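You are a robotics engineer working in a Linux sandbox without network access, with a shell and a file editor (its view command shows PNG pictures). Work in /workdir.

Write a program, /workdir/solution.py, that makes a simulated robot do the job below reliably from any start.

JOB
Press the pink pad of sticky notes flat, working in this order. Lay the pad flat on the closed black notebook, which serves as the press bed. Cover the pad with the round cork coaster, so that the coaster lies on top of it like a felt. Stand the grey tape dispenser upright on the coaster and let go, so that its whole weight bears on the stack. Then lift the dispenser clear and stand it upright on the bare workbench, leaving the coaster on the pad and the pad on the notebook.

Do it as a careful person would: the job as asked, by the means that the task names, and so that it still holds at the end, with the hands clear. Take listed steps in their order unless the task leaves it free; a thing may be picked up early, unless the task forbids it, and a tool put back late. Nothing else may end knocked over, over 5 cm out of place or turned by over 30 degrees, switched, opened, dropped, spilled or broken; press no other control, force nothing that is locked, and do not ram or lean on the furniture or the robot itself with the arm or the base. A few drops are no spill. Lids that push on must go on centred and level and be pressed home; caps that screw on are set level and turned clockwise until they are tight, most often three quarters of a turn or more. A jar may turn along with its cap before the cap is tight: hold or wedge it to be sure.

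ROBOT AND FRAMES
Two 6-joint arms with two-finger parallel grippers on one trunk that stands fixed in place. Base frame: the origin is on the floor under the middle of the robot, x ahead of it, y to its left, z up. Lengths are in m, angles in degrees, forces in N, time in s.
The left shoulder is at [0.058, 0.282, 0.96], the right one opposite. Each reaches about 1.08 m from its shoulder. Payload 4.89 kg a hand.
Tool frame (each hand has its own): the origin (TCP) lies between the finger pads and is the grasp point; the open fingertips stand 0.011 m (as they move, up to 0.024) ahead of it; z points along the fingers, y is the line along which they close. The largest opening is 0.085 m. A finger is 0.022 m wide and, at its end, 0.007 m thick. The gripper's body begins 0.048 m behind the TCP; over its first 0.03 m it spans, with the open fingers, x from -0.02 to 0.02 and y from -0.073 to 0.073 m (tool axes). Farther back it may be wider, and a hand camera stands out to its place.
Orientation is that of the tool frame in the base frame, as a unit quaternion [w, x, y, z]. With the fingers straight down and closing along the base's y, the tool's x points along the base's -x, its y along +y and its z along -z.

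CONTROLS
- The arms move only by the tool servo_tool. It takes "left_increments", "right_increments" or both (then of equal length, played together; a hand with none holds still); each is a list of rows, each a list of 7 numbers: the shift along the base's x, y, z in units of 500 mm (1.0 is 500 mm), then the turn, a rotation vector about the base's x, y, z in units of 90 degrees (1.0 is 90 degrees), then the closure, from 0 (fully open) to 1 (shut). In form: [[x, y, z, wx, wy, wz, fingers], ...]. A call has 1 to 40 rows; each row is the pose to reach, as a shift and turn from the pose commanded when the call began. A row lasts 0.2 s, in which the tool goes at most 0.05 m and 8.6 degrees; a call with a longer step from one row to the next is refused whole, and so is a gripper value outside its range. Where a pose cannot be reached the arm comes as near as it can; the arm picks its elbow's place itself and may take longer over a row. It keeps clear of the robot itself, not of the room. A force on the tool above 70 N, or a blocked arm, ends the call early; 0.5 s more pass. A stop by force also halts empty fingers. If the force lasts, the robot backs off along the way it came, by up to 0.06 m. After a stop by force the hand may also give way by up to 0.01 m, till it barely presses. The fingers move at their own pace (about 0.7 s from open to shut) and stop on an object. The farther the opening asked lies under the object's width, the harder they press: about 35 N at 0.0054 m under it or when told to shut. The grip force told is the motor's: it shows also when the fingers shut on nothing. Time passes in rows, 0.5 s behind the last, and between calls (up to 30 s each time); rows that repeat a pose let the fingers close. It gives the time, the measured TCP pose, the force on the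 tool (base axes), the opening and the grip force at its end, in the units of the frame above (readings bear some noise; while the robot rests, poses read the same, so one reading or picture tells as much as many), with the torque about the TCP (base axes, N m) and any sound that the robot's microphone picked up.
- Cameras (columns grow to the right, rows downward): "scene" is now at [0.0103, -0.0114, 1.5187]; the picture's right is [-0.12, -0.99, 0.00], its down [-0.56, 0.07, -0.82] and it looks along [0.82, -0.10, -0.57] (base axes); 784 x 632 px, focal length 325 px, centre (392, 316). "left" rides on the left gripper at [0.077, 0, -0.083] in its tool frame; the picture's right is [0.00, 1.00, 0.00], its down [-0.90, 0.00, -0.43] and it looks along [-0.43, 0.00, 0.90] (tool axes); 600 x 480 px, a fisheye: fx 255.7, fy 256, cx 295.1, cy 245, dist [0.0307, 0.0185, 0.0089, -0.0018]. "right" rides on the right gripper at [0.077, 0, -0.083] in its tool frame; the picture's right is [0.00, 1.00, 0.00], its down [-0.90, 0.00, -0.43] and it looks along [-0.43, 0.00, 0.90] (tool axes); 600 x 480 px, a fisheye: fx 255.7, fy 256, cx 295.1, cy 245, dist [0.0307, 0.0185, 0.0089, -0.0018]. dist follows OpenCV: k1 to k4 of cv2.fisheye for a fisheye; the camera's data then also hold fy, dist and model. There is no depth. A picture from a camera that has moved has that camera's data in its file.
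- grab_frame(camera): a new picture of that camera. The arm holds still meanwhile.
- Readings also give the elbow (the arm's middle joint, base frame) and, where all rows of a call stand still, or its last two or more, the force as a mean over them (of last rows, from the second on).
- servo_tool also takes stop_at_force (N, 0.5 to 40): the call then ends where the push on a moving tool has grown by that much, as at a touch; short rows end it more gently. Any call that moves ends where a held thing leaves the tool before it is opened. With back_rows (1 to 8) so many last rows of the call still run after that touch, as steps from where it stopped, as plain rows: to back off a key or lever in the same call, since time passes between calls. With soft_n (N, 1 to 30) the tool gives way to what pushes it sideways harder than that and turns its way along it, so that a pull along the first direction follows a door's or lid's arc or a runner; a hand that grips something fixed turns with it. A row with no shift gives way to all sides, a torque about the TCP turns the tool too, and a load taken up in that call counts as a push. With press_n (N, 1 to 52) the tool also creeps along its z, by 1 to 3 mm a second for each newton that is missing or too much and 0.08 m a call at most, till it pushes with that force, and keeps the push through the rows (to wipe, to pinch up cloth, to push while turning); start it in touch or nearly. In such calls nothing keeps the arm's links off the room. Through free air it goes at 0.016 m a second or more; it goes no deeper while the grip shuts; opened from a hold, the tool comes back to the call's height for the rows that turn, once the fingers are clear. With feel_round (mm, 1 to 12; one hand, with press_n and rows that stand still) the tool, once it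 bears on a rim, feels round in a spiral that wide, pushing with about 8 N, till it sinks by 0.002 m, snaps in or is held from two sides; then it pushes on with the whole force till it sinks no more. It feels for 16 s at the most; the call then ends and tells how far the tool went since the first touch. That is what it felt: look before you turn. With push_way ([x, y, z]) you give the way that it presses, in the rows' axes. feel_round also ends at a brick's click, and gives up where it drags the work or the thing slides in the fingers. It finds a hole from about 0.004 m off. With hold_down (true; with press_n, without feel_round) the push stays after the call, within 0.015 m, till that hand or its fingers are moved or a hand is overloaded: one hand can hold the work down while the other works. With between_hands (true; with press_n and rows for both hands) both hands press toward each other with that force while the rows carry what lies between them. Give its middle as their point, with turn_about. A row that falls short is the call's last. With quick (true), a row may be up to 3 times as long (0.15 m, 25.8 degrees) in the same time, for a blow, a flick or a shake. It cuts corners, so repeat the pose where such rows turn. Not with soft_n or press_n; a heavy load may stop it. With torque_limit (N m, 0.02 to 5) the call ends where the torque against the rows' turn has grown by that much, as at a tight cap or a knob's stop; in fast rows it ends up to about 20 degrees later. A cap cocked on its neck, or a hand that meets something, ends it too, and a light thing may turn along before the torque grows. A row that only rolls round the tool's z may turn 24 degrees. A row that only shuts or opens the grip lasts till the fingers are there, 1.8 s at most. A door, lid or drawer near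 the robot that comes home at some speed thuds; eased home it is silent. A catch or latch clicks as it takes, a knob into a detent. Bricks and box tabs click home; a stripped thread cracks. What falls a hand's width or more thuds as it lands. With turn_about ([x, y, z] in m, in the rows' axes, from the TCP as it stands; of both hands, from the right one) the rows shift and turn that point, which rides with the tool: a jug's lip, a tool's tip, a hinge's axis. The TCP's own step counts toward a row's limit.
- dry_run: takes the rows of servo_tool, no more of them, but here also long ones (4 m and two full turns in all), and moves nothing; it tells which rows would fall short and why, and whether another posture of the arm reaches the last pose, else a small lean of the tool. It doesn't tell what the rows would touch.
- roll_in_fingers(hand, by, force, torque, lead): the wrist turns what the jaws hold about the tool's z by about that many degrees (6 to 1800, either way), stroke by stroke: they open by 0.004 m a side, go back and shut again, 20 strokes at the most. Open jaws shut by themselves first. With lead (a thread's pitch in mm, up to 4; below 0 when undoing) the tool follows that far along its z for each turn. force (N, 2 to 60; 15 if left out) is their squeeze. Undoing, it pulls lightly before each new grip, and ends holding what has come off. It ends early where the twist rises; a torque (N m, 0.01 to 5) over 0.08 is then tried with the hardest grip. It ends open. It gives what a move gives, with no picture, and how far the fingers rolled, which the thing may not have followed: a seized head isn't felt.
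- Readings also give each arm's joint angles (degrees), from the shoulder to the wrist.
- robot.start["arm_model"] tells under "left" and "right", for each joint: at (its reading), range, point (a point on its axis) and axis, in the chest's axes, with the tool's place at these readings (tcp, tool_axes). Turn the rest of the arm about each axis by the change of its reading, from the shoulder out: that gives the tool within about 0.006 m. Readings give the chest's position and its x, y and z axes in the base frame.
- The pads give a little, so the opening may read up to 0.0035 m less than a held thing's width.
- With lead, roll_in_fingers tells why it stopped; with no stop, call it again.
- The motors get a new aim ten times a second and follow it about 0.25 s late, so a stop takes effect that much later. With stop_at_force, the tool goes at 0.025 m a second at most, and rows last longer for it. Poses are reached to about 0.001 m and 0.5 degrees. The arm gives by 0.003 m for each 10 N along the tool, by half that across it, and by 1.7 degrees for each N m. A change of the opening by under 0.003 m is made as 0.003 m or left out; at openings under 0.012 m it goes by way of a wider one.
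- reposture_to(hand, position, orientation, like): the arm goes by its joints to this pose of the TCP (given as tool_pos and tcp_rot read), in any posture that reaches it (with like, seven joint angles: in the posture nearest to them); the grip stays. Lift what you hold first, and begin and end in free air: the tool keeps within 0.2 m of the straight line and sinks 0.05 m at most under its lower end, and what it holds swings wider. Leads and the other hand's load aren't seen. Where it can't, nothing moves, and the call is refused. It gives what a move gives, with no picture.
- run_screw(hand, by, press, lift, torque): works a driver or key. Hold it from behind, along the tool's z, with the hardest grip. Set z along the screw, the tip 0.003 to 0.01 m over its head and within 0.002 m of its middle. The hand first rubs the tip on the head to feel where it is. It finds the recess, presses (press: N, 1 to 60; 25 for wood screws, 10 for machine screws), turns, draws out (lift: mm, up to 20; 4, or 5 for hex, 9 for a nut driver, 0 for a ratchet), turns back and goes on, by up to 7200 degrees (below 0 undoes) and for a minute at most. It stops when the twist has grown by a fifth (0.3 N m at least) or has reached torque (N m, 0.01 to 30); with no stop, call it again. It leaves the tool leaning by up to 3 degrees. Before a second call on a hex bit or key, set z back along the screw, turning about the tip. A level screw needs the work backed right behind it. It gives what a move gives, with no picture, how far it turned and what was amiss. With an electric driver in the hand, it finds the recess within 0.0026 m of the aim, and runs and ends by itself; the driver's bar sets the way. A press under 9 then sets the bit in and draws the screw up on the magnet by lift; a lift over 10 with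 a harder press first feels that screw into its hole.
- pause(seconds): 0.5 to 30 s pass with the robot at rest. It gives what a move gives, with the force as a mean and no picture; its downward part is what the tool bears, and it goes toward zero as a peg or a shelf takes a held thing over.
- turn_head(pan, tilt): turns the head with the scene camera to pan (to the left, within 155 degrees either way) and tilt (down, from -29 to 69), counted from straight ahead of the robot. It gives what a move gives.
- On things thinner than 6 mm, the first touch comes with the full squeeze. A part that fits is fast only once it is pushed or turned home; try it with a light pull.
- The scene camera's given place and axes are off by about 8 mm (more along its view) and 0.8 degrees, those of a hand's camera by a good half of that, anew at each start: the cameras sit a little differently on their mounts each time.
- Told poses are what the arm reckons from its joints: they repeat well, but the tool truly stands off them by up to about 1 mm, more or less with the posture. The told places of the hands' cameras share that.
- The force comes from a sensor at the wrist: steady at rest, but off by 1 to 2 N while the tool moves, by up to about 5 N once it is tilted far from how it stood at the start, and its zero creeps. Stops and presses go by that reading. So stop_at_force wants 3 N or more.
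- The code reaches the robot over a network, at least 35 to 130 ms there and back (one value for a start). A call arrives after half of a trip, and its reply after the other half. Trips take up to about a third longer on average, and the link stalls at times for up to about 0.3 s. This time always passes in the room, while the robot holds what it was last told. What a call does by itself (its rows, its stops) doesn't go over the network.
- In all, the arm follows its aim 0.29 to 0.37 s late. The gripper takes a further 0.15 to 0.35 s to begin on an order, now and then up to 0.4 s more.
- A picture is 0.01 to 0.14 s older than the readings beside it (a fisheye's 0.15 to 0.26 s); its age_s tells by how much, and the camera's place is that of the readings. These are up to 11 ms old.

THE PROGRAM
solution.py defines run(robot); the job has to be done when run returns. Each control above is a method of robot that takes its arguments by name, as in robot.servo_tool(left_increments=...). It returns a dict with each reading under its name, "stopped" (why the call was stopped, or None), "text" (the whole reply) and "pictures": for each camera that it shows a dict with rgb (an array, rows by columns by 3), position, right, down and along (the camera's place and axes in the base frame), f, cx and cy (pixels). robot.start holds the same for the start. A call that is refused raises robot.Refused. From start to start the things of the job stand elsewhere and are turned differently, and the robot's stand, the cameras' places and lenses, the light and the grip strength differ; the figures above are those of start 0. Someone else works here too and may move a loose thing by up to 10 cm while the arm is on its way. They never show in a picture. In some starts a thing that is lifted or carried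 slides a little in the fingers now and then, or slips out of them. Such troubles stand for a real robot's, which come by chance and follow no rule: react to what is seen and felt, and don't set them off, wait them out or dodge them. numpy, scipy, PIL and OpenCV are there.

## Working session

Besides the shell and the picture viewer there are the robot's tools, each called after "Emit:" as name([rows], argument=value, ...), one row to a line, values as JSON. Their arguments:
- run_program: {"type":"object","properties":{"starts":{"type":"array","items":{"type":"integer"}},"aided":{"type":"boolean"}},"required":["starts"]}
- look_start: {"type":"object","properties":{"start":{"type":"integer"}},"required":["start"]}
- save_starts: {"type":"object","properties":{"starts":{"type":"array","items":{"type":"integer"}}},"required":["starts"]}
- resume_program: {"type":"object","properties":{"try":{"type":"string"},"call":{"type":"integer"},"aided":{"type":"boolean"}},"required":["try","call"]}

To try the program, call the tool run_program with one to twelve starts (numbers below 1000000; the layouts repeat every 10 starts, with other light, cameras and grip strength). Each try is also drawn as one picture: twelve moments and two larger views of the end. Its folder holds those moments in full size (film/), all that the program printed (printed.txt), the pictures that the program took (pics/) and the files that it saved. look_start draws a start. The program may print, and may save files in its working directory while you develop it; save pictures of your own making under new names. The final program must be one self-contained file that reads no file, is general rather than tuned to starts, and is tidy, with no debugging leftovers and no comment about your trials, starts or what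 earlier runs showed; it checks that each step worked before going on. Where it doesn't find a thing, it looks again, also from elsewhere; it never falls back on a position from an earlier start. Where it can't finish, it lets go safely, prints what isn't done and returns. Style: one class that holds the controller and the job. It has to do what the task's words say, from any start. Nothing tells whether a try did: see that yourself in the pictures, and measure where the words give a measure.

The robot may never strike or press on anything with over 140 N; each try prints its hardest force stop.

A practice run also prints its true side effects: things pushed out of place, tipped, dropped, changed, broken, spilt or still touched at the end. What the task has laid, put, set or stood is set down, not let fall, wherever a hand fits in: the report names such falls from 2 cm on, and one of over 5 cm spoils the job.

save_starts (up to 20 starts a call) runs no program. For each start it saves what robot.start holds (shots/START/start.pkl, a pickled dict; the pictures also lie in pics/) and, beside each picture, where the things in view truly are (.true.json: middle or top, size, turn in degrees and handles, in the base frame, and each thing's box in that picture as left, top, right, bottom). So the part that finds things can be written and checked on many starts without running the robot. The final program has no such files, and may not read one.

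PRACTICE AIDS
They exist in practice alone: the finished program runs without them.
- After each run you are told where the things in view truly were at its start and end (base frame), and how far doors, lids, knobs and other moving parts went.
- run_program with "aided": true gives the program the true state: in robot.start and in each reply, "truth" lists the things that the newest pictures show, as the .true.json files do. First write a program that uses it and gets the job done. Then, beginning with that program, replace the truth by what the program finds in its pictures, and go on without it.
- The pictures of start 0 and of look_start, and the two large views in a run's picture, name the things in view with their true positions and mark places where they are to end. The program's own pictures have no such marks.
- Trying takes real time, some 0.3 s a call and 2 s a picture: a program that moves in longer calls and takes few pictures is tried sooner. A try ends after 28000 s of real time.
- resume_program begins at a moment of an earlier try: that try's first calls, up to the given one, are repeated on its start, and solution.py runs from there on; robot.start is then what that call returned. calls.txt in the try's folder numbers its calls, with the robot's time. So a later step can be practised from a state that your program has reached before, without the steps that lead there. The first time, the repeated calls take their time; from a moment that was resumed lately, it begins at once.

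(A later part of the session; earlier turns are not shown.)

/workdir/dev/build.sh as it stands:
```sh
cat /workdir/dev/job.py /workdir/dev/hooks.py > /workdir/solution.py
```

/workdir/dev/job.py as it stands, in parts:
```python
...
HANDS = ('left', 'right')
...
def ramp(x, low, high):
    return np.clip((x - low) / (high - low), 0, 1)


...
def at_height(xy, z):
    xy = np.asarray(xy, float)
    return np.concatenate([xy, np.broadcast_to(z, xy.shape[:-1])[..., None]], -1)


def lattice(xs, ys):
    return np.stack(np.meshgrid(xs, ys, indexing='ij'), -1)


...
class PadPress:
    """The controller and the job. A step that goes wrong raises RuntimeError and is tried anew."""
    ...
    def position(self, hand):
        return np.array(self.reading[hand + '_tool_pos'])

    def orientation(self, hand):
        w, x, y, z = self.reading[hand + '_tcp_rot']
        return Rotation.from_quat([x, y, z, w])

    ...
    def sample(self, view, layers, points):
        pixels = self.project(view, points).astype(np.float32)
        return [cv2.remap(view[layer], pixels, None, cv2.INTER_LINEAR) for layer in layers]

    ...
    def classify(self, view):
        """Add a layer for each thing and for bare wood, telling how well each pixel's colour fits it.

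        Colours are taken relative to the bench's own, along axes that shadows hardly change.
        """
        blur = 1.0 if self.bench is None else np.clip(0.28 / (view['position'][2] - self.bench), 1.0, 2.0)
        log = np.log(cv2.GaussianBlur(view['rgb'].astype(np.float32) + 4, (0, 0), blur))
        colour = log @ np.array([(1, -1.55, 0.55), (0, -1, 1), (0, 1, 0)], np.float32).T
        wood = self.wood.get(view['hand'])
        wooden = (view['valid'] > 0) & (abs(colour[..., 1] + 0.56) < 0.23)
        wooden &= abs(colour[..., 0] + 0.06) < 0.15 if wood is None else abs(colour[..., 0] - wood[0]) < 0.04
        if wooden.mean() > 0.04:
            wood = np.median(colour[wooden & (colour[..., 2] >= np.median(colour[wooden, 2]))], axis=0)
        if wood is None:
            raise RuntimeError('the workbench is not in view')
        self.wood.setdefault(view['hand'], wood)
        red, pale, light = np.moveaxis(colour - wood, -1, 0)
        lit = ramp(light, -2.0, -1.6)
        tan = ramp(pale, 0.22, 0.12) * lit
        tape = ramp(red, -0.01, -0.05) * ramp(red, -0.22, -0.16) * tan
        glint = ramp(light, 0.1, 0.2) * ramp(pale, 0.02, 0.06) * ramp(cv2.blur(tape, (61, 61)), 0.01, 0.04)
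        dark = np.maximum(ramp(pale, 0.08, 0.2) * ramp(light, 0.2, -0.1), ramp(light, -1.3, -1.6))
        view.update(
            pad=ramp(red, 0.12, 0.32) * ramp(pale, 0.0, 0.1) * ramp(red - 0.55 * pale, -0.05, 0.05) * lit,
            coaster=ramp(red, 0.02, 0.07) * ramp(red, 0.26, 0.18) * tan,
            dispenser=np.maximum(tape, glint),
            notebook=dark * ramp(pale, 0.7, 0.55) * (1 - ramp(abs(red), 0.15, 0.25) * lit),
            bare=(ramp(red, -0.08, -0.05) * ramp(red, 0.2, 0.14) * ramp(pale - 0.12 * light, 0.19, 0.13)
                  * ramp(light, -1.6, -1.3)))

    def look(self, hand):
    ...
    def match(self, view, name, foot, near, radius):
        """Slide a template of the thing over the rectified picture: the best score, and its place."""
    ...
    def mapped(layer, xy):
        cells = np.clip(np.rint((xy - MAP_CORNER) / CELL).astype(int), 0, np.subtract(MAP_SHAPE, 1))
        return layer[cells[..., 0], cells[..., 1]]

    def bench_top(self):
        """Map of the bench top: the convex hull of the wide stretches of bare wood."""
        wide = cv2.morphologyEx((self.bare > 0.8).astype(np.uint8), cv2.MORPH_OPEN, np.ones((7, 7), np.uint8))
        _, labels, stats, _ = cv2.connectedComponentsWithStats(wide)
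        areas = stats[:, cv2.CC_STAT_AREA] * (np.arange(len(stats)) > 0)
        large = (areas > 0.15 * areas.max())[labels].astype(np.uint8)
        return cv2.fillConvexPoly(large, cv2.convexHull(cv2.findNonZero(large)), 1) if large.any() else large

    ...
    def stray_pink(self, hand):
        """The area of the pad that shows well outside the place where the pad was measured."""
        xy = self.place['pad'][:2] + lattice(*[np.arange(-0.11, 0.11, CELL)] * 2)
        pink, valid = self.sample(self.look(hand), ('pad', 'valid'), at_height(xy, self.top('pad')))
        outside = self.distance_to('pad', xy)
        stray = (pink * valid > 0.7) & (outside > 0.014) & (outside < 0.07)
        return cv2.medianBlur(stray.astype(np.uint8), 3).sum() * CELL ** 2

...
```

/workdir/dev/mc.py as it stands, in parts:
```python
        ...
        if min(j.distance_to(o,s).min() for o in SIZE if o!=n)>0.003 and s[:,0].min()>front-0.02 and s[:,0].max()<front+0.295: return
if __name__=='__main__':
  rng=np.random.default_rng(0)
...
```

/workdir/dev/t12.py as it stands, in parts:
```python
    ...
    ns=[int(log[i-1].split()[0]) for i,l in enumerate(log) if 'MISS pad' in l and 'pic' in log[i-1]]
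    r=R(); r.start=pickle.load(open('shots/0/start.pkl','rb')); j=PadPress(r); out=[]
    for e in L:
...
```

Emit:
run_program(starts=[510,511,512,513,514,515,516,517,518,519])

```text
start 510: the program ran to its end; ended at 341 s after 210 calls; force stops 0; side effects: none; picture: runs/026_start510/film.png
truly, at the start (base frame, m): sticky notes middle [0.831, -0.413, 0.765], turned 109.0 degrees; notebook middle [0.727, -0.048, 0.766], turned 11.0 degrees; coaster middle [0.679, 0.202, 0.763], turned 73.0 degrees; tape dispenser middle [0.8, 0.433, 0.796], turned -67.0 degrees; plywood workbench top [0.97, -0.1, 0.76], turned 180.0 degrees
truly, at the end (base frame, m): sticky notes middle [0.729, -0.049, 0.778], turned 101.0 degrees; notebook middle [0.727, -0.048, 0.766], turned 11.0 degrees; coaster middle [0.728, -0.047, 0.786], turned 72.0 degrees; tape dispenser middle [0.8, 0.433, 0.796], turned -67.0 degrees; plywood workbench top [0.97, -0.1, 0.76], turned 180.0 degrees; teal memory stick middle [0.914, -0.06, 0.764], turned -108.0 degrees; orange memory stick middle [0.922, -0.023, 0.764], turned -76.0 degrees; remote power key middle [0.957, -0.127, 0.771], slid to -0.0 (shut 0.0, open 0.002); remote colour key middle [0.945, -0.157, 0.771], slid to -0.0 (shut 0.0, open 0.002); light strip remote middle [0.94, -0.155, 0.765], turned 180.0 degrees; mobile phone middle [0.965, 0.087, 0.764], turned -156.0 degrees; remote dim key middle [0.932, -0.188, 0.771], slid to -0.0 (shut 0.0, open 0.002); rechargeable battery middle [0.956, -0.251, 0.771], turned -176.0 degrees; rechargeable battery middle [0.963, -0.268, 0.771], turned -177.0 degrees; wireless charging pad middle [1.072, -0.1, 0.764], turned 180.0 degrees; sponge middle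 [1.1, 0.055, 0.776]
truly, parts that move: remote dim key slides from 0 (shut) to 2 (open) mm: -0 at the start, -0 to -0 on the way, -0 at the end; remote colour key slides from 0 (shut) to 2 (open) mm: -0 at the start, -0 to -0 on the way, -0 at the end; remote power key slides from 0 (shut) to 2 (open) mm: -0 at the start, -0 to -0 on the way, -0 at the end; copier power key slides from 0 (shut) to 2 (open) mm: -0 at the start, -0 to -0 on the way, -0 at the end; copier copy key slides from 0 (shut) to 2 (open) mm: -0 at the start, -0 to -0 on the way, -0 at the end
The pad has been pressed.

start 511: the program ran to its end; ended at 455 s after 271 calls; force stops 0; side effects: none; picture: runs/026_start511/film.png
truly, at the start (base frame, m): sticky notes middle [0.681, -0.277, 0.765], turned -175.0 degrees; notebook middle [0.743, 0.062, 0.766], turned -105.0 degrees; coaster middle [0.706, 0.255, 0.763], turned 88.0 degrees; tape dispenser middle [0.71, 0.463, 0.796], turned -39.0 degrees; plywood workbench top [0.97, -0.05, 0.76], turned 180.0 degrees; light strip remote middle [0.94, -0.105, 0.765], turned 180.0 degrees; teal memory stick middle [0.914, -0.01, 0.764], turned -108.0 degrees; rechargeable battery middle [0.956, -0.201, 0.771], turned -176.0 degrees; rechargeable battery middle [0.963, -0.218, 0.771], turned -177.0 degrees; rechargeable battery middle [0.957, -0.247, 0.771], turned -12.0 degrees; battery tray middle [0.96, -0.24, 0.767], turned 180.0 degrees; orange memory stick middle [0.922, 0.027, 0.764], turned -76.0 degrees; rechargeable battery middle [0.964, -0.276, 0.771], turned -167.0 degrees; mobile phone middle [0.965, 0.137, 0.764], turned -156.0 degrees
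truly, at the end (base frame, m): sticky notes middle [0.741, 0.059, 0.778], turned 166.0 degrees; notebook middle [0.743, 0.062, 0.766], turned -105.0 degrees; coaster middle [0.743, 0.061, 0.786], turned 86.0 degrees; tape dispenser middle [0.71, 0.463, 0.796], turned -39.0 degrees; plywood workbench top [0.97, -0.05, 0.76], turned 180.0 degrees; teal memory stick middle [0.914, -0.01, 0.764], turned -108.0 degrees; orange memory stick middle [0.922, 0.027, 0.764], turned -76.0 degrees; remote power key middle [0.957, -0.077, 0.771], slid to -0.0 (shut 0.0, open 0.002); remote colour key middle [0.945, -0.107, 0.771], slid to -0.0 (shut 0.0, open 0.002); light strip remote middle [0.94, -0.105, 0.765], turned 180.0 degrees; mobile phone middle [0.965, 0.137, 0.764], turned -156.0 degrees; remote dim key middle [0.932, -0.138, 0.771], slid to -0.0 (shut 0.0, open 0.002); rechargeable battery middle [0.956, -0.201, 0.771], turned -176.0 degrees; rechargeable battery middle [0.963, -0.218, 0.771], turned -177.0 degrees; wireless charging pad middle [1.072, -0.05, 0.764], turned 180.0 degrees; sponge middle [1.1, 0.105, 0.776]
truly, parts that move: copier power key slides from 0 (shut) to 2 (open) mm: -0 at the start, -0 to -0 on the way, -0 at the end; remote dim key slides from 0 (shut) to 2 (open) mm: -0 at the start, -0 to -0 on the way, -0 at the end; copier copy key slides from 0 (shut) to 2 (open) mm: -0 at the start, -0 to -0 on the way, -0 at the end; remote colour key slides from 0 (shut) to 2 (open) mm: -0 at the start, -0 to -0 on the way, -0 at the end; remote power key slides from 0 (shut) to 2 (open) mm: -0 at the start, -0 to -0 on the way, -0 at the end
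While trying to lay the pad on the notebook: the pad has been moved.
While trying to cover the pad with the coaster: the pad was hidden.
While trying to cover the pad with the coaster: the pad was hidden.
While trying to cover the pad with the coaster: the pad was hidden.
The pad has been pressed.

start 512: the program ran to its end; ended at 339 s after 207 calls; force stops 0; side effects: none; picture: runs/026_start512/film.png
truly, at the start (base frame, m): sticky notes middle [0.713, -0.42, 0.765], turned -108.0 degrees; notebook middle [0.739, -0.108, 0.766], turned 95.0 degrees; coaster middle [0.747, 0.094, 0.763], turned -57.0 degrees; tape dispenser middle [0.748, 0.329, 0.796], turned -87.0 degrees; plywood workbench top [0.97, -0.15, 0.76], turned 180.0 degrees
truly, at the end (base frame, m): sticky notes middle [0.738, -0.107, 0.778], turned -84.0 degrees; notebook middle [0.739, -0.108, 0.766], turned 95.0 degrees; coaster middle [0.739, -0.106, 0.786], turned -59.0 degrees; tape dispenser middle [0.748, 0.329, 0.796], turned -86.0 degrees; plywood workbench top [0.97, -0.15, 0.76], turned 180.0 degrees; teal memory stick middle [0.914, -0.11, 0.764], turned -108.0 degrees; orange memory stick middle [0.922, -0.073, 0.764], turned -76.0 degrees; remote power key middle [0.957, -0.177, 0.771], slid to -0.0 (shut 0.0, open 0.002); remote colour key middle [0.945, -0.207, 0.771], slid to -0.0 (shut 0.0, open 0.002); light strip remote middle [0.94, -0.205, 0.765], turned 180.0 degrees; remote dim key middle [0.932, -0.238, 0.771], slid to -0.0 (shut 0.0, open 0.002); mobile phone middle [0.965, 0.037, 0.764], turned -156.0 degrees; rechargeable battery middle [0.956, -0.301, 0.771], turned -176.0 degrees; rechargeable battery middle [0.963, -0.318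, 0.771], turned -177.0 degrees; wireless charging pad middle [1.072, -0.15, 0.764], turned 180.0 degrees; battery tray middle [0.96, -0.34, 0.767], turned 180.0 degrees
truly, parts that move: copier power key slides from 0 (shut) to 2 (open) mm: -0 at the start, -0 to -0 on the way, -0 at the end; remote dim key slides from 0 (shut) to 2 (open) mm: -0 at the start, -0 to -0 on the way, -0 at the end; remote colour key slides from 0 (shut) to 2 (open) mm: -0 at the start, -0 to -0 on the way, -0 at the end; remote power key slides from 0 (shut) to 2 (open) mm: -0 at the start, -0 to -0 on the way, -0 at the end
The pad has been pressed.

start 513: the program ran to its end; ended at 340 s after 222 calls; force stops 0; side effects: none; picture: runs/026_start513/film.png
truly, at the start (base frame, m): sticky notes middle [0.753, -0.415, 0.765], turned 21.0 degrees; notebook middle [0.735, -0.201, 0.766], turned -108.0 degrees; coaster middle [0.801, 0.299, 0.763], turned -36.0 degrees; tape dispenser middle [0.66, 0.327, 0.796], turned -70.0 degrees; plywood workbench top [0.97, -0.1, 0.76], turned 180.0 degrees; remote dim key middle [0.932, -0.188, 0.771], slid to -0.0 (shut 0.0, open 0.002); remote colour key middle [0.945, -0.157, 0.771], slid to -0.0 (shut 0.0, open 0.002); light strip remote middle [0.94, -0.155, 0.765], turned 180.0 degrees; teal memory stick middle [0.914, -0.06, 0.764], turned -108.0 degrees; rechargeable battery middle [0.956, -0.251, 0.771], turned -176.0 degrees; remote power key middle [0.957, -0.127, 0.771], slid to -0.0 (shut 0.0, open 0.002); rechargeable battery middle [0.963, -0.268, 0.771], turned -177.0 degrees; rechargeable battery middle [0.957, -0.297, 0.771], turned -12.0 degrees; orange memory stick middle [0.922, -0.023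, 0.764], turned -76.0 degrees; battery tray middle [0.96, -0.29, 0.767], turned 180.0 degrees; rechargeable battery middle [0.964, -0.326, 0.771], turned -167.0 degrees
truly, at the end (base frame, m): sticky notes middle [0.708, -0.181, 0.778], turned -17.0 degrees; notebook middle [0.735, -0.201, 0.766], turned -108.0 degrees; coaster middle [0.708, -0.181, 0.786], turned -36.0 degrees; tape dispenser middle [0.69, 0.326, 0.796], turned -69.0 degrees; plywood workbench top [0.97, -0.1, 0.76], turned 180.0 degrees; remote dim key middle [0.932, -0.188, 0.771], slid to -0.0 (shut 0.0, open 0.002); remote colour key middle [0.945, -0.157, 0.771], slid to -0.0 (shut 0.0, open 0.002); light strip remote middle [0.94, -0.155, 0.765], turned 180.0 degrees; remote power key middle [0.957, -0.127, 0.771], slid to -0.0 (shut 0.0, open 0.002); rechargeable battery middle [0.956, -0.251, 0.771], turned -176.0 degrees; teal memory stick middle [0.914, -0.06, 0.764], turned -108.0 degrees; rechargeable battery middle [0.963, -0.268, 0.771], turned -177.0 degrees; rechargeable battery middle [0.957, -0.297, 0.771], turned -12.0 degrees; battery tray middle [0.96, -0.29, 0.767], turned 180.0 degrees; orange memory stick middle [0.922, -0.023, 0.764], turned -76.0 degrees; rechargeable battery middle [0.964, -0.326, 0.771], turned -167.0 degrees
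truly, parts that move: remote dim key slides from 0 (shut) to 2 (open) mm: -0 at the start, -0 to -0 on the way, -0 at the end; remote colour key slides from 0 (shut) to 2 (open) mm: -0 at the start, -0 to -0 on the way, -0 at the end; remote power key slides from 0 (shut) to 2 (open) mm: -0 at the start, -0 to -0 on the way, -0 at the end; copier power key slides from 0 (shut) to 2 (open) mm: -0 at the start, -0 to -0 on the way, -0 at the end; copier copy key slides from 0 (shut) to 2 (open) mm: -0 at the start, -0 to -0 on the way, -0 at the end; copier erase key slides from 0 (shut) to 2 (open) mm: -0 at the start, -0 to -0 on the way, -0 at the end; spray bottle trigger turns from 0 (shut) to 20 (open) degrees: -0 at the start, -0 to -0 on the way, -0 at the end
The pad has been pressed.

start 514: the program ran to its end; ended at 329 s after 206 calls; force stops 0; side effects: none; picture: runs/026_start514/film.png
truly, at the start (base frame, m): sticky notes middle [0.767, -0.213, 0.765], turned -76.0 degrees; notebook middle [0.758, -0.002, 0.766], turned 101.0 degrees; coaster middle [0.765, 0.216, 0.763], turned -80.0 degrees; tape dispenser middle [0.786, 0.467, 0.796], turned 78.0 degrees; plywood workbench top [1.02, -0.1, 0.76], turned 180.0 degrees; remote dim key middle [0.982, -0.188, 0.771], slid to -0.0 (shut 0.0, open 0.002); rechargeable battery middle [1.006, -0.252, 0.771], turned -176.0 degrees; rechargeable battery middle [1.007, -0.297, 0.771], turned -12.0 degrees; rechargeable battery middle [1.013, -0.269, 0.771], turned -177.0 degrees; battery tray middle [1.01, -0.29, 0.767], turned 180.0 degrees; remote colour key middle [0.995, -0.157, 0.771], slid to -0.0 (shut 0.0, open 0.002); light strip remote middle [0.99, -0.155,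 0.765], turned 180.0 degrees; rechargeable battery middle [1.014, -0.326, 0.771], turned -167.0 degrees; remote power key middle [1.007, -0.127, 0.771], slid to -0.0 (shut 0.0, open 0.002); teal memory stick middle [0.964, -0.06, 0.764], turned -108.0 degrees; spare drive middle [1.009, -0.443, 0.763], turned 22.0 degrees
truly, at the end (base frame, m): sticky notes middle [0.755, 0.001, 0.778], turned -78.0 degrees; notebook middle [0.758, -0.002, 0.766], turned 101.0 degrees; coaster middle [0.755, 0.001, 0.786], turned -82.0 degrees; tape dispenser middle [0.784, 0.438, 0.796], turned 78.0 degrees; plywood workbench top [1.02, -0.1, 0.76], turned 180.0 degrees; teal memory stick middle [0.964, -0.06, 0.764], turned -108.0 degrees; orange memory stick middle [0.972, -0.023, 0.764], turned -76.0 degrees; remote power key middle [1.007, -0.127, 0.771], slid to -0.0 (shut 0.0, open 0.002); light strip remote middle [0.99, -0.155, 0.765], turned 180.0 degrees; remote colour key middle [0.995, -0.157, 0.771], slid to -0.0 (shut 0.0, open 0.002); remote dim key middle [0.982, -0.188, 0.771], slid to -0.0 (shut 0.0, open 0.002); mobile phone middle [1.015, 0.087, 0.764], turned -156.0 degrees; rechargeable battery middle [1.006, -0.252, 0.771], turned -176.0 degrees; rechargeable battery middle [1.013, -0.269, 0.771], turned -177.0 degrees; battery tray middle [1.01, -0.29, 0.767], turned 180.0 degrees; rechargeable battery middle [1.007, -0.297, 0.771], turned -12.0 degrees
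truly, parts that move: remote dim key slides from 0 (shut) to 2 (open) mm: -0 at the start, -0 to -0 on the way, -0 at the end; remote colour key slides from 0 (shut) to 2 (open) mm: -0 at the start, -0 to -0 on the way, -0 at the end; remote power key slides from 0 (shut) to 2 (open) mm: -0 at the start, -0 to -0 on the way, -0 at the end
The pad has been pressed.

start 515: the program ran to its end; ended at 417 s after 268 calls; force stops 0; side effects: none; picture: runs/026_start515/film.png
truly, at the start (base frame, m): sticky notes middle [0.803, -0.496, 0.765], turned -100.0 degrees; notebook middle [0.743, -0.146, 0.766], turned 50.0 degrees; coaster middle [0.81, 0.151, 0.763], turned -12.0 degrees; tape dispenser middle [0.704, 0.419, 0.796], turned -2.0 degrees; plywood workbench top [0.97, -0.15, 0.76], turned 180.0 degrees
truly, at the end (base frame, m): sticky notes middle [0.74, -0.142, 0.778], turned -131.0 degrees; notebook middle [0.743, -0.146, 0.766], turned 50.0 degrees; coaster middle [0.74, -0.142, 0.786], turned -10.0 degrees; tape dispenser middle [0.728, 0.419, 0.796], turned -2.0 degrees; plywood workbench top [0.97, -0.15, 0.76], turned 180.0 degrees; teal memory stick middle [0.914, -0.11, 0.764], turned -108.0 degrees; orange memory stick middle [0.922, -0.073, 0.764], turned -76.0 degrees; remote power key middle [0.957, -0.177, 0.771], slid to -0.0 (shut 0.0, open 0.002); remote colour key middle [0.945, -0.207, 0.771], slid to -0.0 (shut 0.0, open 0.002); light strip remote middle [0.94, -0.205, 0.765], turned 180.0 degrees; remote dim key middle [0.932, -0.238, 0.771], slid to -0.0 (shut 0.0, open 0.002); mobile phone middle [0.965, 0.037, 0.764], turned -156.0 degrees; rechargeable battery middle [0.956, -0.301, 0.771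], turned -176.0 degrees; rechargeable battery middle [0.963, -0.318, 0.771], turned -177.0 degrees; rechargeable battery middle [0.957, -0.347, 0.771], turned -12.0 degrees; battery tray middle [0.96, -0.34, 0.767], turned 180.0 degrees
truly, parts that move: remote dim key slides from 0 (shut) to 2 (open) mm: -0 at the start, -0 to -0 on the way, -0 at the end; remote colour key slides from 0 (shut) to 2 (open) mm: -0 at the start, -0 to -0 on the way, -0 at the end; remote power key slides from 0 (shut) to 2 (open) mm: -0 at the start, -0 to -0 on the way, -0 at the end; copier power key slides from 0 (shut) to 2 (open) mm: -0 at the start, -0 to -0 on the way, -0 at the end; copier copy key slides from 0 (shut) to 2 (open) mm: -0 at the start, -0 to -0 on the way, -0 at the end; copier erase key slides from 0 (shut) to 2 (open) mm: -0 at the start, -0 to -0 on the way, -0 at the end; spray bottle trigger turns from 0 (shut) to 20 (open) degrees: -0 at the start, -0 to -0 on the way, -0 at the end
While trying to lay the pad on the notebook: the pad slipped out.
While trying to stand the dispenser on the coaster: the dispenser slid in the fingers.
The pad has been pressed.

start 516: the program ran to its end; ended at 327 s after 199 calls; force stops 0; side effects: none; picture: runs/026_start516/film.png
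truly, at the start (base frame, m): sticky notes middle [0.766, -0.462, 0.765], turned -121.0 degrees; notebook middle [0.743, 0.004, 0.766], turned 96.0 degrees; coaster middle [0.777, 0.157, 0.763], turned 88.0 degrees; tape dispenser middle [0.719, 0.332, 0.796], turned 99.0 degrees; plywood workbench top [1.02, -0.1, 0.76], turned 180.0 degrees; rechargeable battery middle [1.006, -0.252, 0.771], turned -176.0 degrees; light strip remote middle [0.99, -0.155, 0.765], turned 180.0 degrees; rechargeable battery middle [1.007, -0.297, 0.771], turned -12.0 degrees; rechargeable battery middle [1.013, -0.269, 0.771], turned -177.0 degrees; battery tray middle [1.01, -0.29, 0.767], turned 180.0 degrees; rechargeable battery middle [1.014, -0.326, 0.771], turned -167.0 degrees; teal memory stick middle [0.964, -0.06, 0.764], turned -108.0 degrees
truly, at the end (base frame, m): sticky notes middle [0.741, 0.005, 0.778], turned -85.0 degrees; notebook middle [0.743, 0.004, 0.766], turned 96.0 degrees; coaster middle [0.743, 0.008, 0.786], turned 89.0 degrees; tape dispenser middle [0.73, 0.332, 0.796], turned 99.0 degrees; plywood workbench top [1.02, -0.1, 0.76], turned 180.0 degrees; teal memory stick middle [0.964, -0.06, 0.764], turned -108.0 degrees; orange memory stick middle [0.972, -0.023, 0.764], turned -76.0 degrees; remote power key middle [1.007, -0.127, 0.771], slid to -0.0 (shut 0.0, open 0.002); light strip remote middle [0.99, -0.155, 0.765], turned 180.0 degrees; remote colour key middle [0.995, -0.157, 0.771], slid to -0.0 (shut 0.0, open 0.002); remote dim key middle [0.982, -0.188, 0.771], slid to -0.0 (shut 0.0, open 0.002); mobile phone middle [1.015, 0.087, 0.764], turned -156.0 degrees; rechargeable battery middle [1.006, -0.252, 0.771], turned -176.0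 degrees; rechargeable battery middle [1.013, -0.269, 0.771], turned -177.0 degrees; battery tray middle [1.01, -0.29, 0.767], turned 180.0 degrees; rechargeable battery middle [1.007, -0.297, 0.771], turned -12.0 degrees
truly, parts that move: remote dim key slides from 0 (shut) to 2 (open) mm: -0 at the start, -0 to -0 on the way, -0 at the end; remote colour key slides from 0 (shut) to 2 (open) mm: -0 at the start, -0 to -0 on the way, -0 at the end; remote power key slides from 0 (shut) to 2 (open) mm: -0 at the start, -0 to -0 on the way, -0 at the end; copier power key slides from 0 (shut) to 2 (open) mm: -0 at the start, -0 to -0 on the way, -0 at the end; copier copy key slides from 0 (shut) to 2 (open) mm: -0 at the start, -0 to -0 on the way, -0 at the end; copier erase key slides from 0 (shut) to 2 (open) mm: -0 at the start, -0 to -0 on the way, -0 at the end
The pad has been pressed.

start 517: the program ran to its end; ended at 315 s after 194 calls; force stops 0; side effects: none; picture: runs/026_start517/film.png
truly, at the start (base frame, m): sticky notes middle [0.677, -0.329, 0.765], turned -88.0 degrees; notebook middle [0.739, -0.073, 0.766], turned 82.0 degrees; coaster middle [0.698, 0.109, 0.763], turned -129.0 degrees; tape dispenser middle [0.827, 0.157, 0.796], turned 96.0 degrees; plywood workbench top [0.97, -0.1, 0.76], turned 180.0 degrees; mobile phone middle [0.965, 0.087, 0.764], turned -156.0 degrees; orange memory stick middle [0.922, -0.023, 0.764], turned -76.0 degrees; rechargeable battery middle [0.956, -0.251, 0.771], turned -176.0 degrees; rechargeable battery middle [0.957, -0.297, 0.771], turned -12.0 degrees; rechargeable battery middle [0.963, -0.268, 0.771], turned -177.0 degrees; battery tray middle [0.96, -0.29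, 0.767], turned 180.0 degrees; rechargeable battery middle [0.964, -0.326, 0.771], turned -167.0 degrees; light strip remote middle [0.94, -0.155, 0.765], turned 180.0 degrees
truly, at the end (base frame, m): sticky notes middle [0.738, -0.071, 0.778], turned -98.0 degrees; notebook middle [0.739, -0.073, 0.766], turned 82.0 degrees; coaster middle [0.737, -0.071, 0.786], turned -121.0 degrees; tape dispenser middle [0.827, 0.156, 0.796], turned 96.0 degrees; plywood workbench top [0.97, -0.1, 0.76], turned 180.0 degrees; teal memory stick middle [0.914, -0.06, 0.764], turned -108.0 degrees; orange memory stick middle [0.922, -0.023, 0.764], turned -76.0 degrees; remote power key middle [0.957, -0.127, 0.771], slid to -0.0 (shut 0.0, open 0.002); remote colour key middle [0.945, -0.157, 0.771], slid to -0.0 (shut 0.0, open 0.002); light strip remote middle [0.94, -0.155, 0.765], turned 180.0 degrees; remote dim key middle [0.932, -0.188, 0.771], slid to -0.0 (shut 0.0, open 0.002); mobile phone middle [0.965, 0.087, 0.764], turned -156.0 degrees; rechargeable battery middle [0.956, -0.251, 0.771], turned -176.0 degrees; rechargeable battery middle [0.963, -0.268, 0.771], turned -177.0 degrees; wireless charging pad middle [1.072, -0.1, 0.764], turned 180.0 degrees; battery tray middle [0.96, -0.29, 0.767], turned 180.0 degrees
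truly, parts that move: copier power key slides from 0 (shut) to 2 (open) mm: -0 at the start, -0 to -0 on the way, -0 at the end; remote dim key slides from 0 (shut) to 2 (open) mm: -0 at the start, -0 to -0 on the way, -0 at the end; remote colour key slides from 0 (shut) to 2 (open) mm: -0 at the start, -0 to -0 on the way, -0 at the end; remote power key slides from 0 (shut) to 2 (open) mm: -0 at the start, -0 to -0 on the way, -0 at the end
The pad has been pressed.

start 518: the program ran to its end; ended at 290 s after 189 calls; force stops 0; side effects: none; picture: runs/026_start518/film.png
truly, at the start (base frame, m): sticky notes middle [0.837, -0.193, 0.765], turned 61.0 degrees; notebook middle [0.758, 0.034, 0.766], turned -84.0 degrees; coaster middle [0.753, 0.209, 0.763], turned 157.0 degrees; tape dispenser middle [0.731, 0.458, 0.796], turned 61.0 degrees; plywood workbench top [0.97, -0.05, 0.76], turned 180.0 degrees; microfibre cloth middle [1.043, 0.445, 0.763], its own corners [[1.149, 0.58, 0.763], [0.911, 0.551, 0.763], [0.936, 0.31, 0.764], [1.179, 0.338, 0.764]], 100% lying open; mobile phone middle [0.965, 0.137, 0.764], turned -156.0 degrees
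truly, at the end (base frame, m): sticky notes middle [0.758, 0.03, 0.778], turned 96.0 degrees; notebook middle [0.758, 0.034, 0.766], turned -84.0 degrees; coaster middle [0.759, 0.032, 0.786], turned 158.0 degrees; tape dispenser middle [0.733, 0.458, 0.796], turned 61.0 degrees; plywood workbench top [0.97, -0.05, 0.76], turned 180.0 degrees; teal memory stick middle [0.914, -0.01, 0.764], turned -108.0 degrees; orange memory stick middle [0.922, 0.027, 0.764], turned -76.0 degrees; remote power key middle [0.957, -0.077, 0.771], slid to -0.0 (shut 0.0, open 0.002); remote colour key middle [0.945, -0.107, 0.771], slid to -0.0 (shut 0.0, open 0.002); light strip remote middle [0.94, -0.105, 0.765], turned 180.0 degrees; remote dim key middle [0.932, -0.138, 0.771], slid to -0.0 (shut 0.0, open 0.002); mobile phone middle [0.965, 0.137, 0.764], turned -156.0 degrees; rechargeable battery middle [0.956, -0.201, 0.771], turned -176.0 degrees; rechargeable battery middle [0.963, -0.218, 0.771], turned -177.0 degrees; wireless charging pad middle [1.072, -0.05, 0.764], turned 180.0 degrees; battery tray middle [0.96, -0.24, 0.767], turned 180.0 degrees
truly, parts that move: copier power key slides from 0 (shut) to 2 (open) mm: -0 at the start, -0 to -0 on the way, -0 at the end; copier copy key slides from 0 (shut) to 2 (open) mm: -0 at the start, -0 to -0 on the way, -0 at the end; remote dim key slides from 0 (shut) to 2 (open) mm: -0 at the start, -0 to -0 on the way, -0 at the end; remote colour key slides from 0 (shut) to 2 (open) mm: -0 at the start, -0 to -0 on the way, -0 at the end; remote power key slides from 0 (shut) to 2 (open) mm: -0 at the start, -0 to -0 on the way, -0 at the end
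The pad has been pressed.

start 519: the program ran to its end; ended at 341 s after 206 calls; force stops 0; side effects: none; picture: runs/026_start519/film.png
truly, at the start (base frame, m): sticky notes middle [0.827, -0.256, 0.765], turned -165.0 degrees; notebook middle [0.76, -0.09, 0.766], turned 180.0 degrees; coaster middle [0.817, 0.094, 0.763], turned 98.0 degrees; tape dispenser middle [0.745, 0.272, 0.796], turned -64.0 degrees; plywood workbench top [0.97, -0.15, 0.76], turned 180.0 degrees
truly, at the end (base frame, m): sticky notes middle [0.758, -0.092, 0.778], turned 180.0 degrees; notebook middle [0.76, -0.09, 0.766], turned 180.0 degrees; coaster middle [0.762, -0.088, 0.786], turned 96.0 degrees; tape dispenser middle [0.746, 0.273, 0.796], turned -64.0 degrees; plywood workbench top [0.97, -0.15, 0.76], turned 180.0 degrees; orange memory stick middle [0.922, -0.073, 0.764], turned -76.0 degrees; teal memory stick middle [0.914, -0.11, 0.764], turned -108.0 degrees; remote power key middle [0.957, -0.177, 0.771], slid to -0.0 (shut 0.0, open 0.002); mobile phone middle [0.965, 0.037, 0.764], turned -156.0 degrees; remote colour key middle [0.945, -0.207, 0.771], slid to -0.0 (shut 0.0, open 0.002); light strip remote middle [0.94, -0.205, 0.765], turned 180.0 degrees; remote dim key middle [0.932, -0.238, 0.771], slid to -0.0 (shut 0.0, open 0.002); rechargeable battery middle [0.956, -0.301, 0.771], turned -176.0 degrees; wireless charging pad middle [1.072, -0.15, 0.764], turned 180.0 degrees; sponge middle [1.1, 0.005, 0.776]; rechargeable battery middle [0.963, -0.318, 0.771], turned -177.0 degrees
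truly, parts that move: copier power key slides from 0 (shut) to 2 (open) mm: -0 at the start, -0 to -0 on the way, -0 at the end; remote dim key slides from 0 (shut) to 2 (open) mm: -0 at the start, -0 to -0 on the way, -0 at the end; remote colour key slides from 0 (shut) to 2 (open) mm: -0 at the start, -0 to -0 on the way, -0 at the end; remote power key slides from 0 (shut) to 2 (open) mm: -0 at the start, -0 to -0 on the way, -0 at the end
The pad has been pressed.
```

```bash
cd /workdir; ls runs/026_start511/pics | grep png | wc -l; grep -n grab runs/026_start511/calls.txt | sed -n 14,62p | cut -c1-60 | awk '{printf "%s; ",$0}' | cut -c1-1800; echo; ls runs/026_start511/pics | grep png | tr '\n' ' ' | cut -c1-1500; grep -B3 -A1 'MISS pad' runs/022_start37/log.txt | head -14 | cut -c1-150
```

```text
85
39:39 66.3 s grab_frame; 41:41 69.9 s grab_frame; 43:43 71.5 s grab_frame; 45:45 75.1 s grab_frame; 48:48 79.1 s grab_frame; 61:61 100.5 s grab_frame; 67:67 114.9 s grab_frame; 69:69 117.5 s grab_frame; 72:72 125.4 s grab_frame; 74:74 127.0 s grab_frame; 77:77 136.3 s grab_frame; 79:79 140.1 s grab_frame; 81:81 143.2 s grab_frame; 83:83 146.7 s grab_frame; 85:85 149.2 s grab_frame; 88:88 157.2 s grab_frame; 90:90 158.7 s grab_frame; 93:93 167.9 s grab_frame; 95:95 171.7 s grab_frame; 97:97 175.4 s grab_frame; 99:99 178.0 s grab_frame; 102:102 186.0 s grab_frame; 104:104 187.7 s grab_frame; 107:107 196.9 s grab_frame; 109:109 200.9 s grab_frame; 111:111 204.5 s grab_frame; 113:113 207.0 s grab_frame; 116:116 215.0 s grab_frame; 118:118 216.6 s grab_frame; 121:121 225.8 s grab_frame; 123:123 229.5 s grab_frame; 126:126 234.7 s grab_frame; 129:129 239.0 s grab_frame; 132:132 244.7 s grab_frame; 140:140 258.8 s grab_frame; 143:143 266.4 s grab_frame; 188:188 332.6 s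 grab_frame; 189:189 332.8 s grab_frame; 195:195 348.3 s grab_frame; 197:197 351.9 s grab_frame; 199:199 353.4 s grab_frame; 201:201 355.0 s grab_frame; 203:203 358.6 s grab_frame; 206:206 362.8 s grab_frame; 210:210 371.5 s grab_frame; 213:213 375.1 s grab_frame; 215:215 377.1 s grab_frame; 217:217 379.1 s grab_frame; 219:219 381.0 s grab_frame; 

000_left.png 000_right.png 000_scene.png 002_left.png 003_right.png 006_left.png 007_right.png 019_right.png 021_right.png 024_right.png 028_right.png 031_right.png 034_right.png 037_right.png 043_left.png 045_left.png 049_right.png 052_right.png 054_right.png 057_right.png 060_right.png 077_right.png 085_left.png 087_left.png 091_right.png 093_right.png 097_left.png 100_left.png 102_left.png 104_left.png 107_left.png 111_right.png 113_right.png 117_left.png 119_left.png 121_left.png 124_left.png 127_right.png 130_right.png 133_left.png 136_left.png 138_left.png 140_left.png 144_right.png 146_right.png 149_left.png 152_left.png 155_left.png 158_left.png 162_left.png 171_left.png 174_left.png 223_left.png 224_right.png 231_left.png 233_left.png 235_left.png 237_left.png 240_left.png 243_left.png 247_left.png 250_left.png 252_left.png 255_left.png 257_left.png 260_left.png 262_left.png 264_left.png 271_left.png 273_left.png 275_left.png 277_left.png 280_left.png 285_left.png 288_left.png 290_left.png 292_left.png 294_left.png 296_left.png 298_left.png 300_left.png 306_left.png 308_left.png 310_left.png 312_left.png 
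 78 146s servo r16 [0.4997, -0.4997, 0.9787] F[0.0, 0.5, -0.5] w0.0852 g0.1  
 79 150s servo l19 [0.7379, -0.0687, 0.9189] F[-0.1, -0.1, 0.9] w0.0852 g0.1  
 80 pic left
      MISS pad 0.49 [ 0.746 -0.07   0.   ]
 81 154s servo l14 [0.772, -0.0949, 0.949] F[0.2, 0.2, 0.1] w0.0852 g0.0  
```

View /workdir/runs/026_start511/film.png

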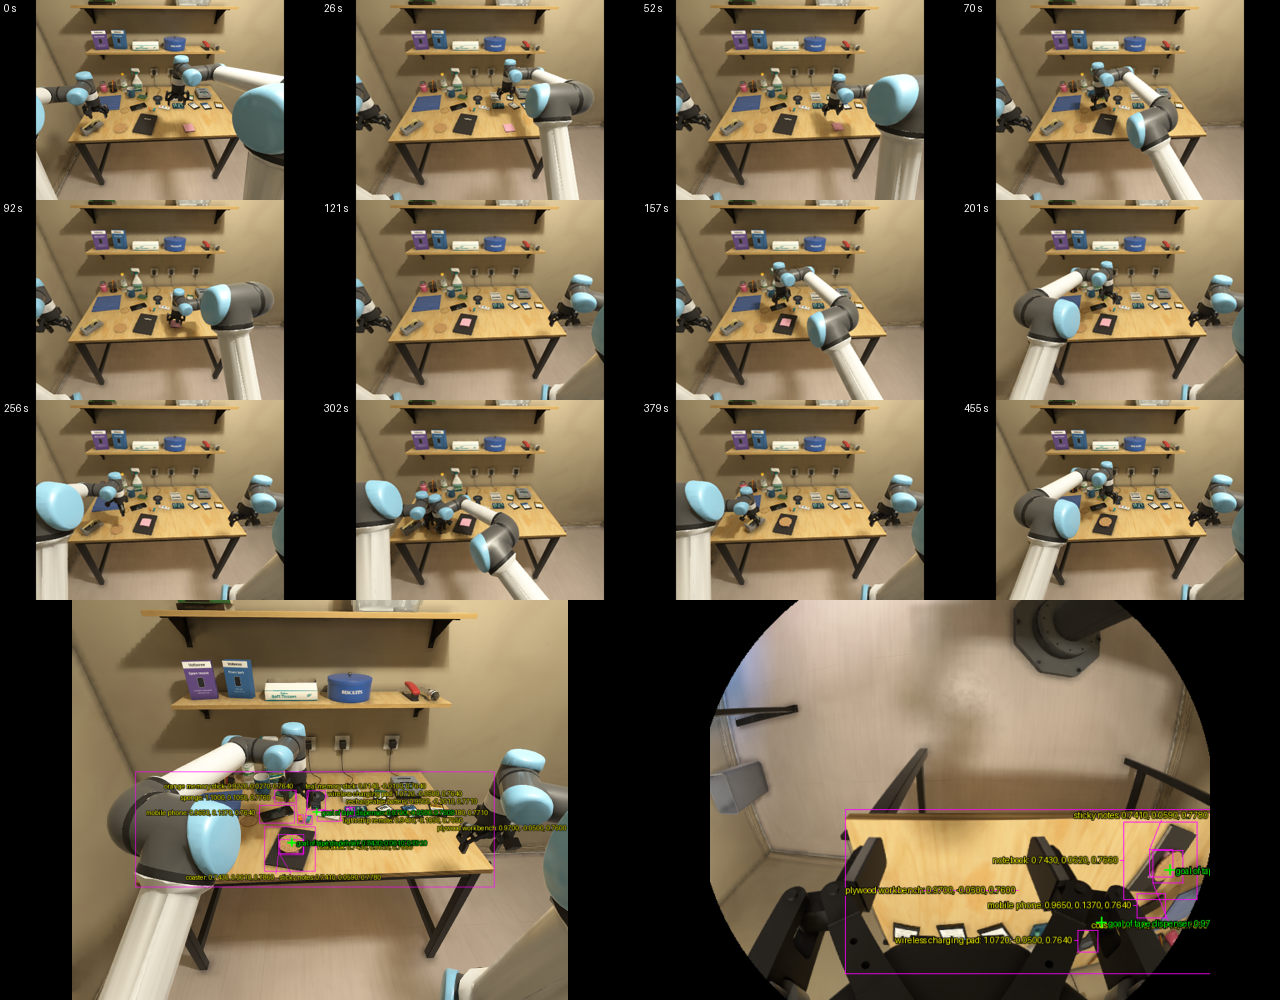

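```bash
cd /workdir; python3 - <<'E'
import cv2,numpy as np
d='runs/026_start511/pics/'
ims=[cv2.resize(cv2.imread(d+n+'.png'),(420,336)) for n in ('097_left','100_left','102_left','149_left','152_left','271_left')]
cv2.imwrite('dev/a.png',np.vstack([np.hstack(ims[:3]),np.hstack(ims[3:])]))
for n in ('097_left','114_left','117_left','133_left','149_left'):
    im=cv2.imread(d+n+'.png')
    if im is not None: print(n,im[150:260,250:350].reshape(-1,3)[:,::-1].mean(0).round(), (im[...,2]>=253).mean().round(3))
E
cat runs/026_start511/pics/097_left.json | head -c 600
```

```text
097_left [202. 169. 163.] 0.143
117_left [201. 166. 159.] 0.12
133_left [202. 171. 164.] 0.154
149_left [200. 162. 156.] 0.075
{"position": [0.7708, 0.1297, 1.0031], "right": [0.9221, -0.3869, 0.0006], "down": [-0.3504, -0.8345, 0.4254], "along": [-0.1641, -0.3924, -0.905], "f": 255.7, "cx": 295.1, "cy": 245.0, "fy": 256.0, "dist": [0.0307, 0.0185, 0.0089, -0.0018], "model": "fisheye", "age_s": 0.256}[ WARN:0@0.105] global loadsave.cpp:275 findDecoder imread_('runs/026_start511/pics/114_left.png'): can't open/read file: check file path/integrity
```

View /workdir/dev/a.png

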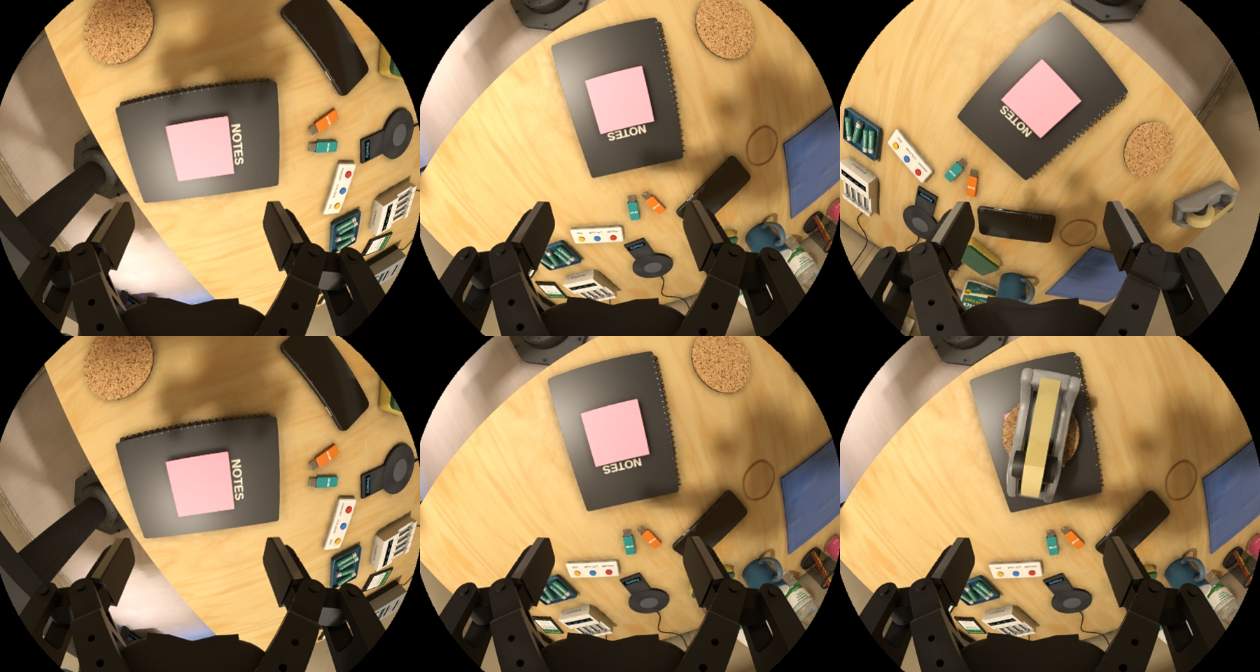

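```bash
cd /workdir; cat > dev/t13.py <<'E'
import sys,glob,json,re; sys.path.insert(0,'dev')
from job import *
class R: pass
def load(j,f):
    c=json.load(open(f.replace('.png','.json'))); hand=f[:-4].split('_')[-1]
    pic={k:(np.array(v) if isinstance(v,list) else v) for k,v in c.items()}; pic['rgb']=cv2.imread(f)[...,::-1].copy()
    A=np.array([c['right'],c['down'],c['along']]); M=np.array([[0,1,0],[-.9026,0,-.4305],[-.4305,0,.9026]])
    rot=Rotation.from_matrix(A.T@M); q=rot.as_quat(); pos=pic['position']-rot.apply([.077,0,-.083])
    j.reading={}
    for h in HANDS: j.reading.update({h+'_tool_pos':pos if h==hand else np.array([0,0,3.]),h+'_tcp_rot':[q[3],*q[:3]],h+'_width':.085})
    j.robot.grab_frame=lambda camera:{'pictures':{camera:pic}}
    return j.look(hand)
def new():
    import pickle
    r=R(); r.start=pickle.load(open('shots/0/start.pkl','rb')); j=PadPress(r); j.bench=.759; j.held=1; return j
if __name__=='__main__':
  j=new(); pad=np.array([.741,.059,166.]); j.place={'pad':pad}
  for f in sorted(glob.glob('runs/026_start511/pics/*t.png'))[:44]:
    v=load(j,f)
    if int(f.split('/')[-1][:3])<85 or v['hand']=='right' and '091' not in f: continue
    p=at_height(pad[:2]+lattice(*[np.linspace(-.02,.02,9)]*2),.783); v['f32']=v['rgb'].astype(np.float32)
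    rgb,=j.sample(v,['f32'],p); m=np.median(rgb.reshape(-1,3),0); c=np.log(m+4)@np.array([(1,-1.55,.55),(0,-1,1),(0,1,0)]).T-j.wood[v['hand']]
    print(f[-13:],m.round(),c.round(2),'wood0',j.wood[v['hand']].round(2),'%.2f'%j.match(v,'pad',.772,pad,.1)[0])
E
python3 dev/t13.py
```

```text
/085_left.png [255. 229. 227.] [0.14 0.48 0.25] wood0 [-0.04 -0.49  5.2 ] 0.45
/087_left.png [255. 214. 212.] [0.21 0.48 0.18] wood0 [-0.04 -0.49  5.2 ] 0.14
091_right.png [231. 167. 168.] [ 0.41  0.45 -0.15] wood0 [-0.09 -0.44  5.29] 0.99
/097_left.png [255. 211. 209.] [0.22 0.48 0.17] wood0 [-0.04 -0.49  5.2 ] 0.21
/100_left.png [255. 203. 202.] [0.26 0.48 0.13] wood0 [-0.04 -0.49  5.2 ] 0.37
/102_left.png [255. 191. 190.] [0.32 0.48 0.07] wood0 [-0.04 -0.49  5.2 ] 0.92
/104_left.png [255. 196. 194.] [0.29 0.48 0.1 ] wood0 [-0.04 -0.49  5.2 ] 0.82
/107_left.png [255. 232. 230.] [0.13 0.48 0.26] wood0 [-0.04 -0.49  5.2 ] 0.11
/117_left.png [255. 205. 203.] [0.25 0.48 0.14] wood0 [-0.04 -0.49  5.2 ] 0.42
/119_left.png [254. 185. 184.] [0.35 0.48 0.04] wood0 [-0.04 -0.49  5.2 ] 0.99
/121_left.png [255. 204. 203.] [0.26 0.48 0.14] wood0 [-0.04 -0.49  5.2 ] 0.57
/124_left.png [255. 204. 202.] [0.25 0.48 0.14] wood0 [-0.04 -0.49  5.2 ] 0.33
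/133_left.png [255. 213. 211.] [0.21 0.48 0.18] wood0 [-0.04 -0.49  5.2 ] 0.15
/136_left.png [255. 186. 185.] [0.34 0.48 0.05] wood0 [-0.04 -0.49  5.2 ] 0.98
/138_left.png [255. 207. 206.] [0.24 0.48 0.15] wood0 [-0.04 -0.49  5.2 ] 0.53
/140_left.png [255. 214. 212.] [0.21 0.48 0.18] wood0 [-0.04 -0.49  5.2 ] 0.14
```

```bash
cd /workdir; python3 - <<'E'
s=open('dev/job.py').read()
def rep(a,b):
    global s
    assert s.count(a)==1,(s.count(a),a)
    s=s.replace(a,b)
rep('''        view.update(
            pad=ramp(red, 0.12, 0.32) * ramp(pale, 0.0, 0.1) * ramp(red - 0.55 * pale, -0.05, 0.05) * lit,
''','''        clipped = ramp(cv2.dilate(view['rgb'][..., 0], np.ones((5, 5))).astype(np.float32), 245, 253)
        pink = red * (1 + 1.5 * clipped * ramp(pale, 0.25, 0.35))    # overexposure takes most of the red out of pink
        view.update(
            pad=ramp(pink, 0.12, 0.32) * ramp(pale, 0.0, 0.1) * ramp(pink - 0.55 * pale, -0.05, 0.05) * lit,
''')
rep("(outside > 0.014) & (outside < 0.07)","(outside > 0.014) & (outside < 0.07) * self.mapped(self.bench_top(), xy)")
s=s.replace("stray = (pink * valid > 0.7) & (outside > 0.014) & (outside < 0.07) * self.mapped(self.bench_top(), xy)","stray = (pink * valid * self.mapped(self.bench_top(), xy) > 0.7) & (outside > 0.014) & (outside < 0.07)")
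open('dev/job.py','w').write(s)
E
awk 'length>120' dev/job.py; python3 dev/t13.py | awk '{printf "%s ",$NF}'; echo
python3 - <<'E'
import glob,re,collections
sc=collections.defaultdict(list); miss=collections.defaultdict(list)
for f in sorted(glob.glob('runs/019*/log.txt')+glob.glob('runs/02[0-5]*/log.txt')):
    on=False;n=0
    for l in open(f):
        if l.startswith('>> lay_pad'): on=True
        if ' pic ' in l: n=l.split()[0]
        m=re.search(r'see (\w+) .* score ([\d.]+)',l)
        if m and on: sc[m[1]].append((float(m[2]),f.split('/')[1][1:].replace('_start','_'),n))
        m=re.search(r'MISS (\w+) ([\d.]+)',l)
        if m and (m[1]!='pad' or float(m[2])>0.3): miss[m[1]].append((m[2],f.split('/')[1][1:].replace('_start','_'),n))
for k,v in sc.items(): print(k,len(v),'<0.7:',sum(x[0]<0.7 for x in v),[' '.join(map(str,x)) for x in sorted(v)[:9]])
for k,v in miss.items(): print('MISS',k,len(v),[' '.join(x) for x in v if not x[1].startswith('21_39')][:14])
E
```

```text
0.94 0.76 0.99 0.95 0.98 0.95 0.95 0.64 0.96 0.99 0.94 0.76 0.95 0.99 0.94 0.76 
notebook 368 <0.7: 0 ['0.79 19_134 128', '0.8 19_134 261', '0.81 19_134 231', '0.82 19_134 200', '0.83 19_134 51', '0.83 21_34 388', '0.83 22_34 142', '0.84 21_34 574', '0.86 21_34 202']
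pad 651 <0.7: 7 ['0.51 22_39 54', '0.55 21_34 59', '0.61 21_33 58', '0.62 25_11 367', '0.67 21_33 82', '0.67 22_37 94', '0.69 21_37 129', '0.72 21_37 30', '0.72 22_34 197']
dispenser 668 <0.7: 0 ['0.81 20_248 145', '0.81 20_248 147', '0.81 25_18 449', '0.82 20_248 151', '0.82 25_18 447', '0.83 25_11 316', '0.84 19_135 166', '0.84 20_138 282', '0.84 20_138 284']
coaster 526 <0.7: 0 ['0.7 21_39 318', '0.84 20_249 92', '0.84 21_33 46', '0.84 21_33 74', '0.85 21_33 90', '0.86 20_243 48', '0.86 22_33 64', '0.87 20_243 64', '0.87 23_2 151']
MISS coaster 30 []
MISS pad 3 ['0.49 22_37 80', '0.59 25_13 382', '0.55 25_13 464']
```

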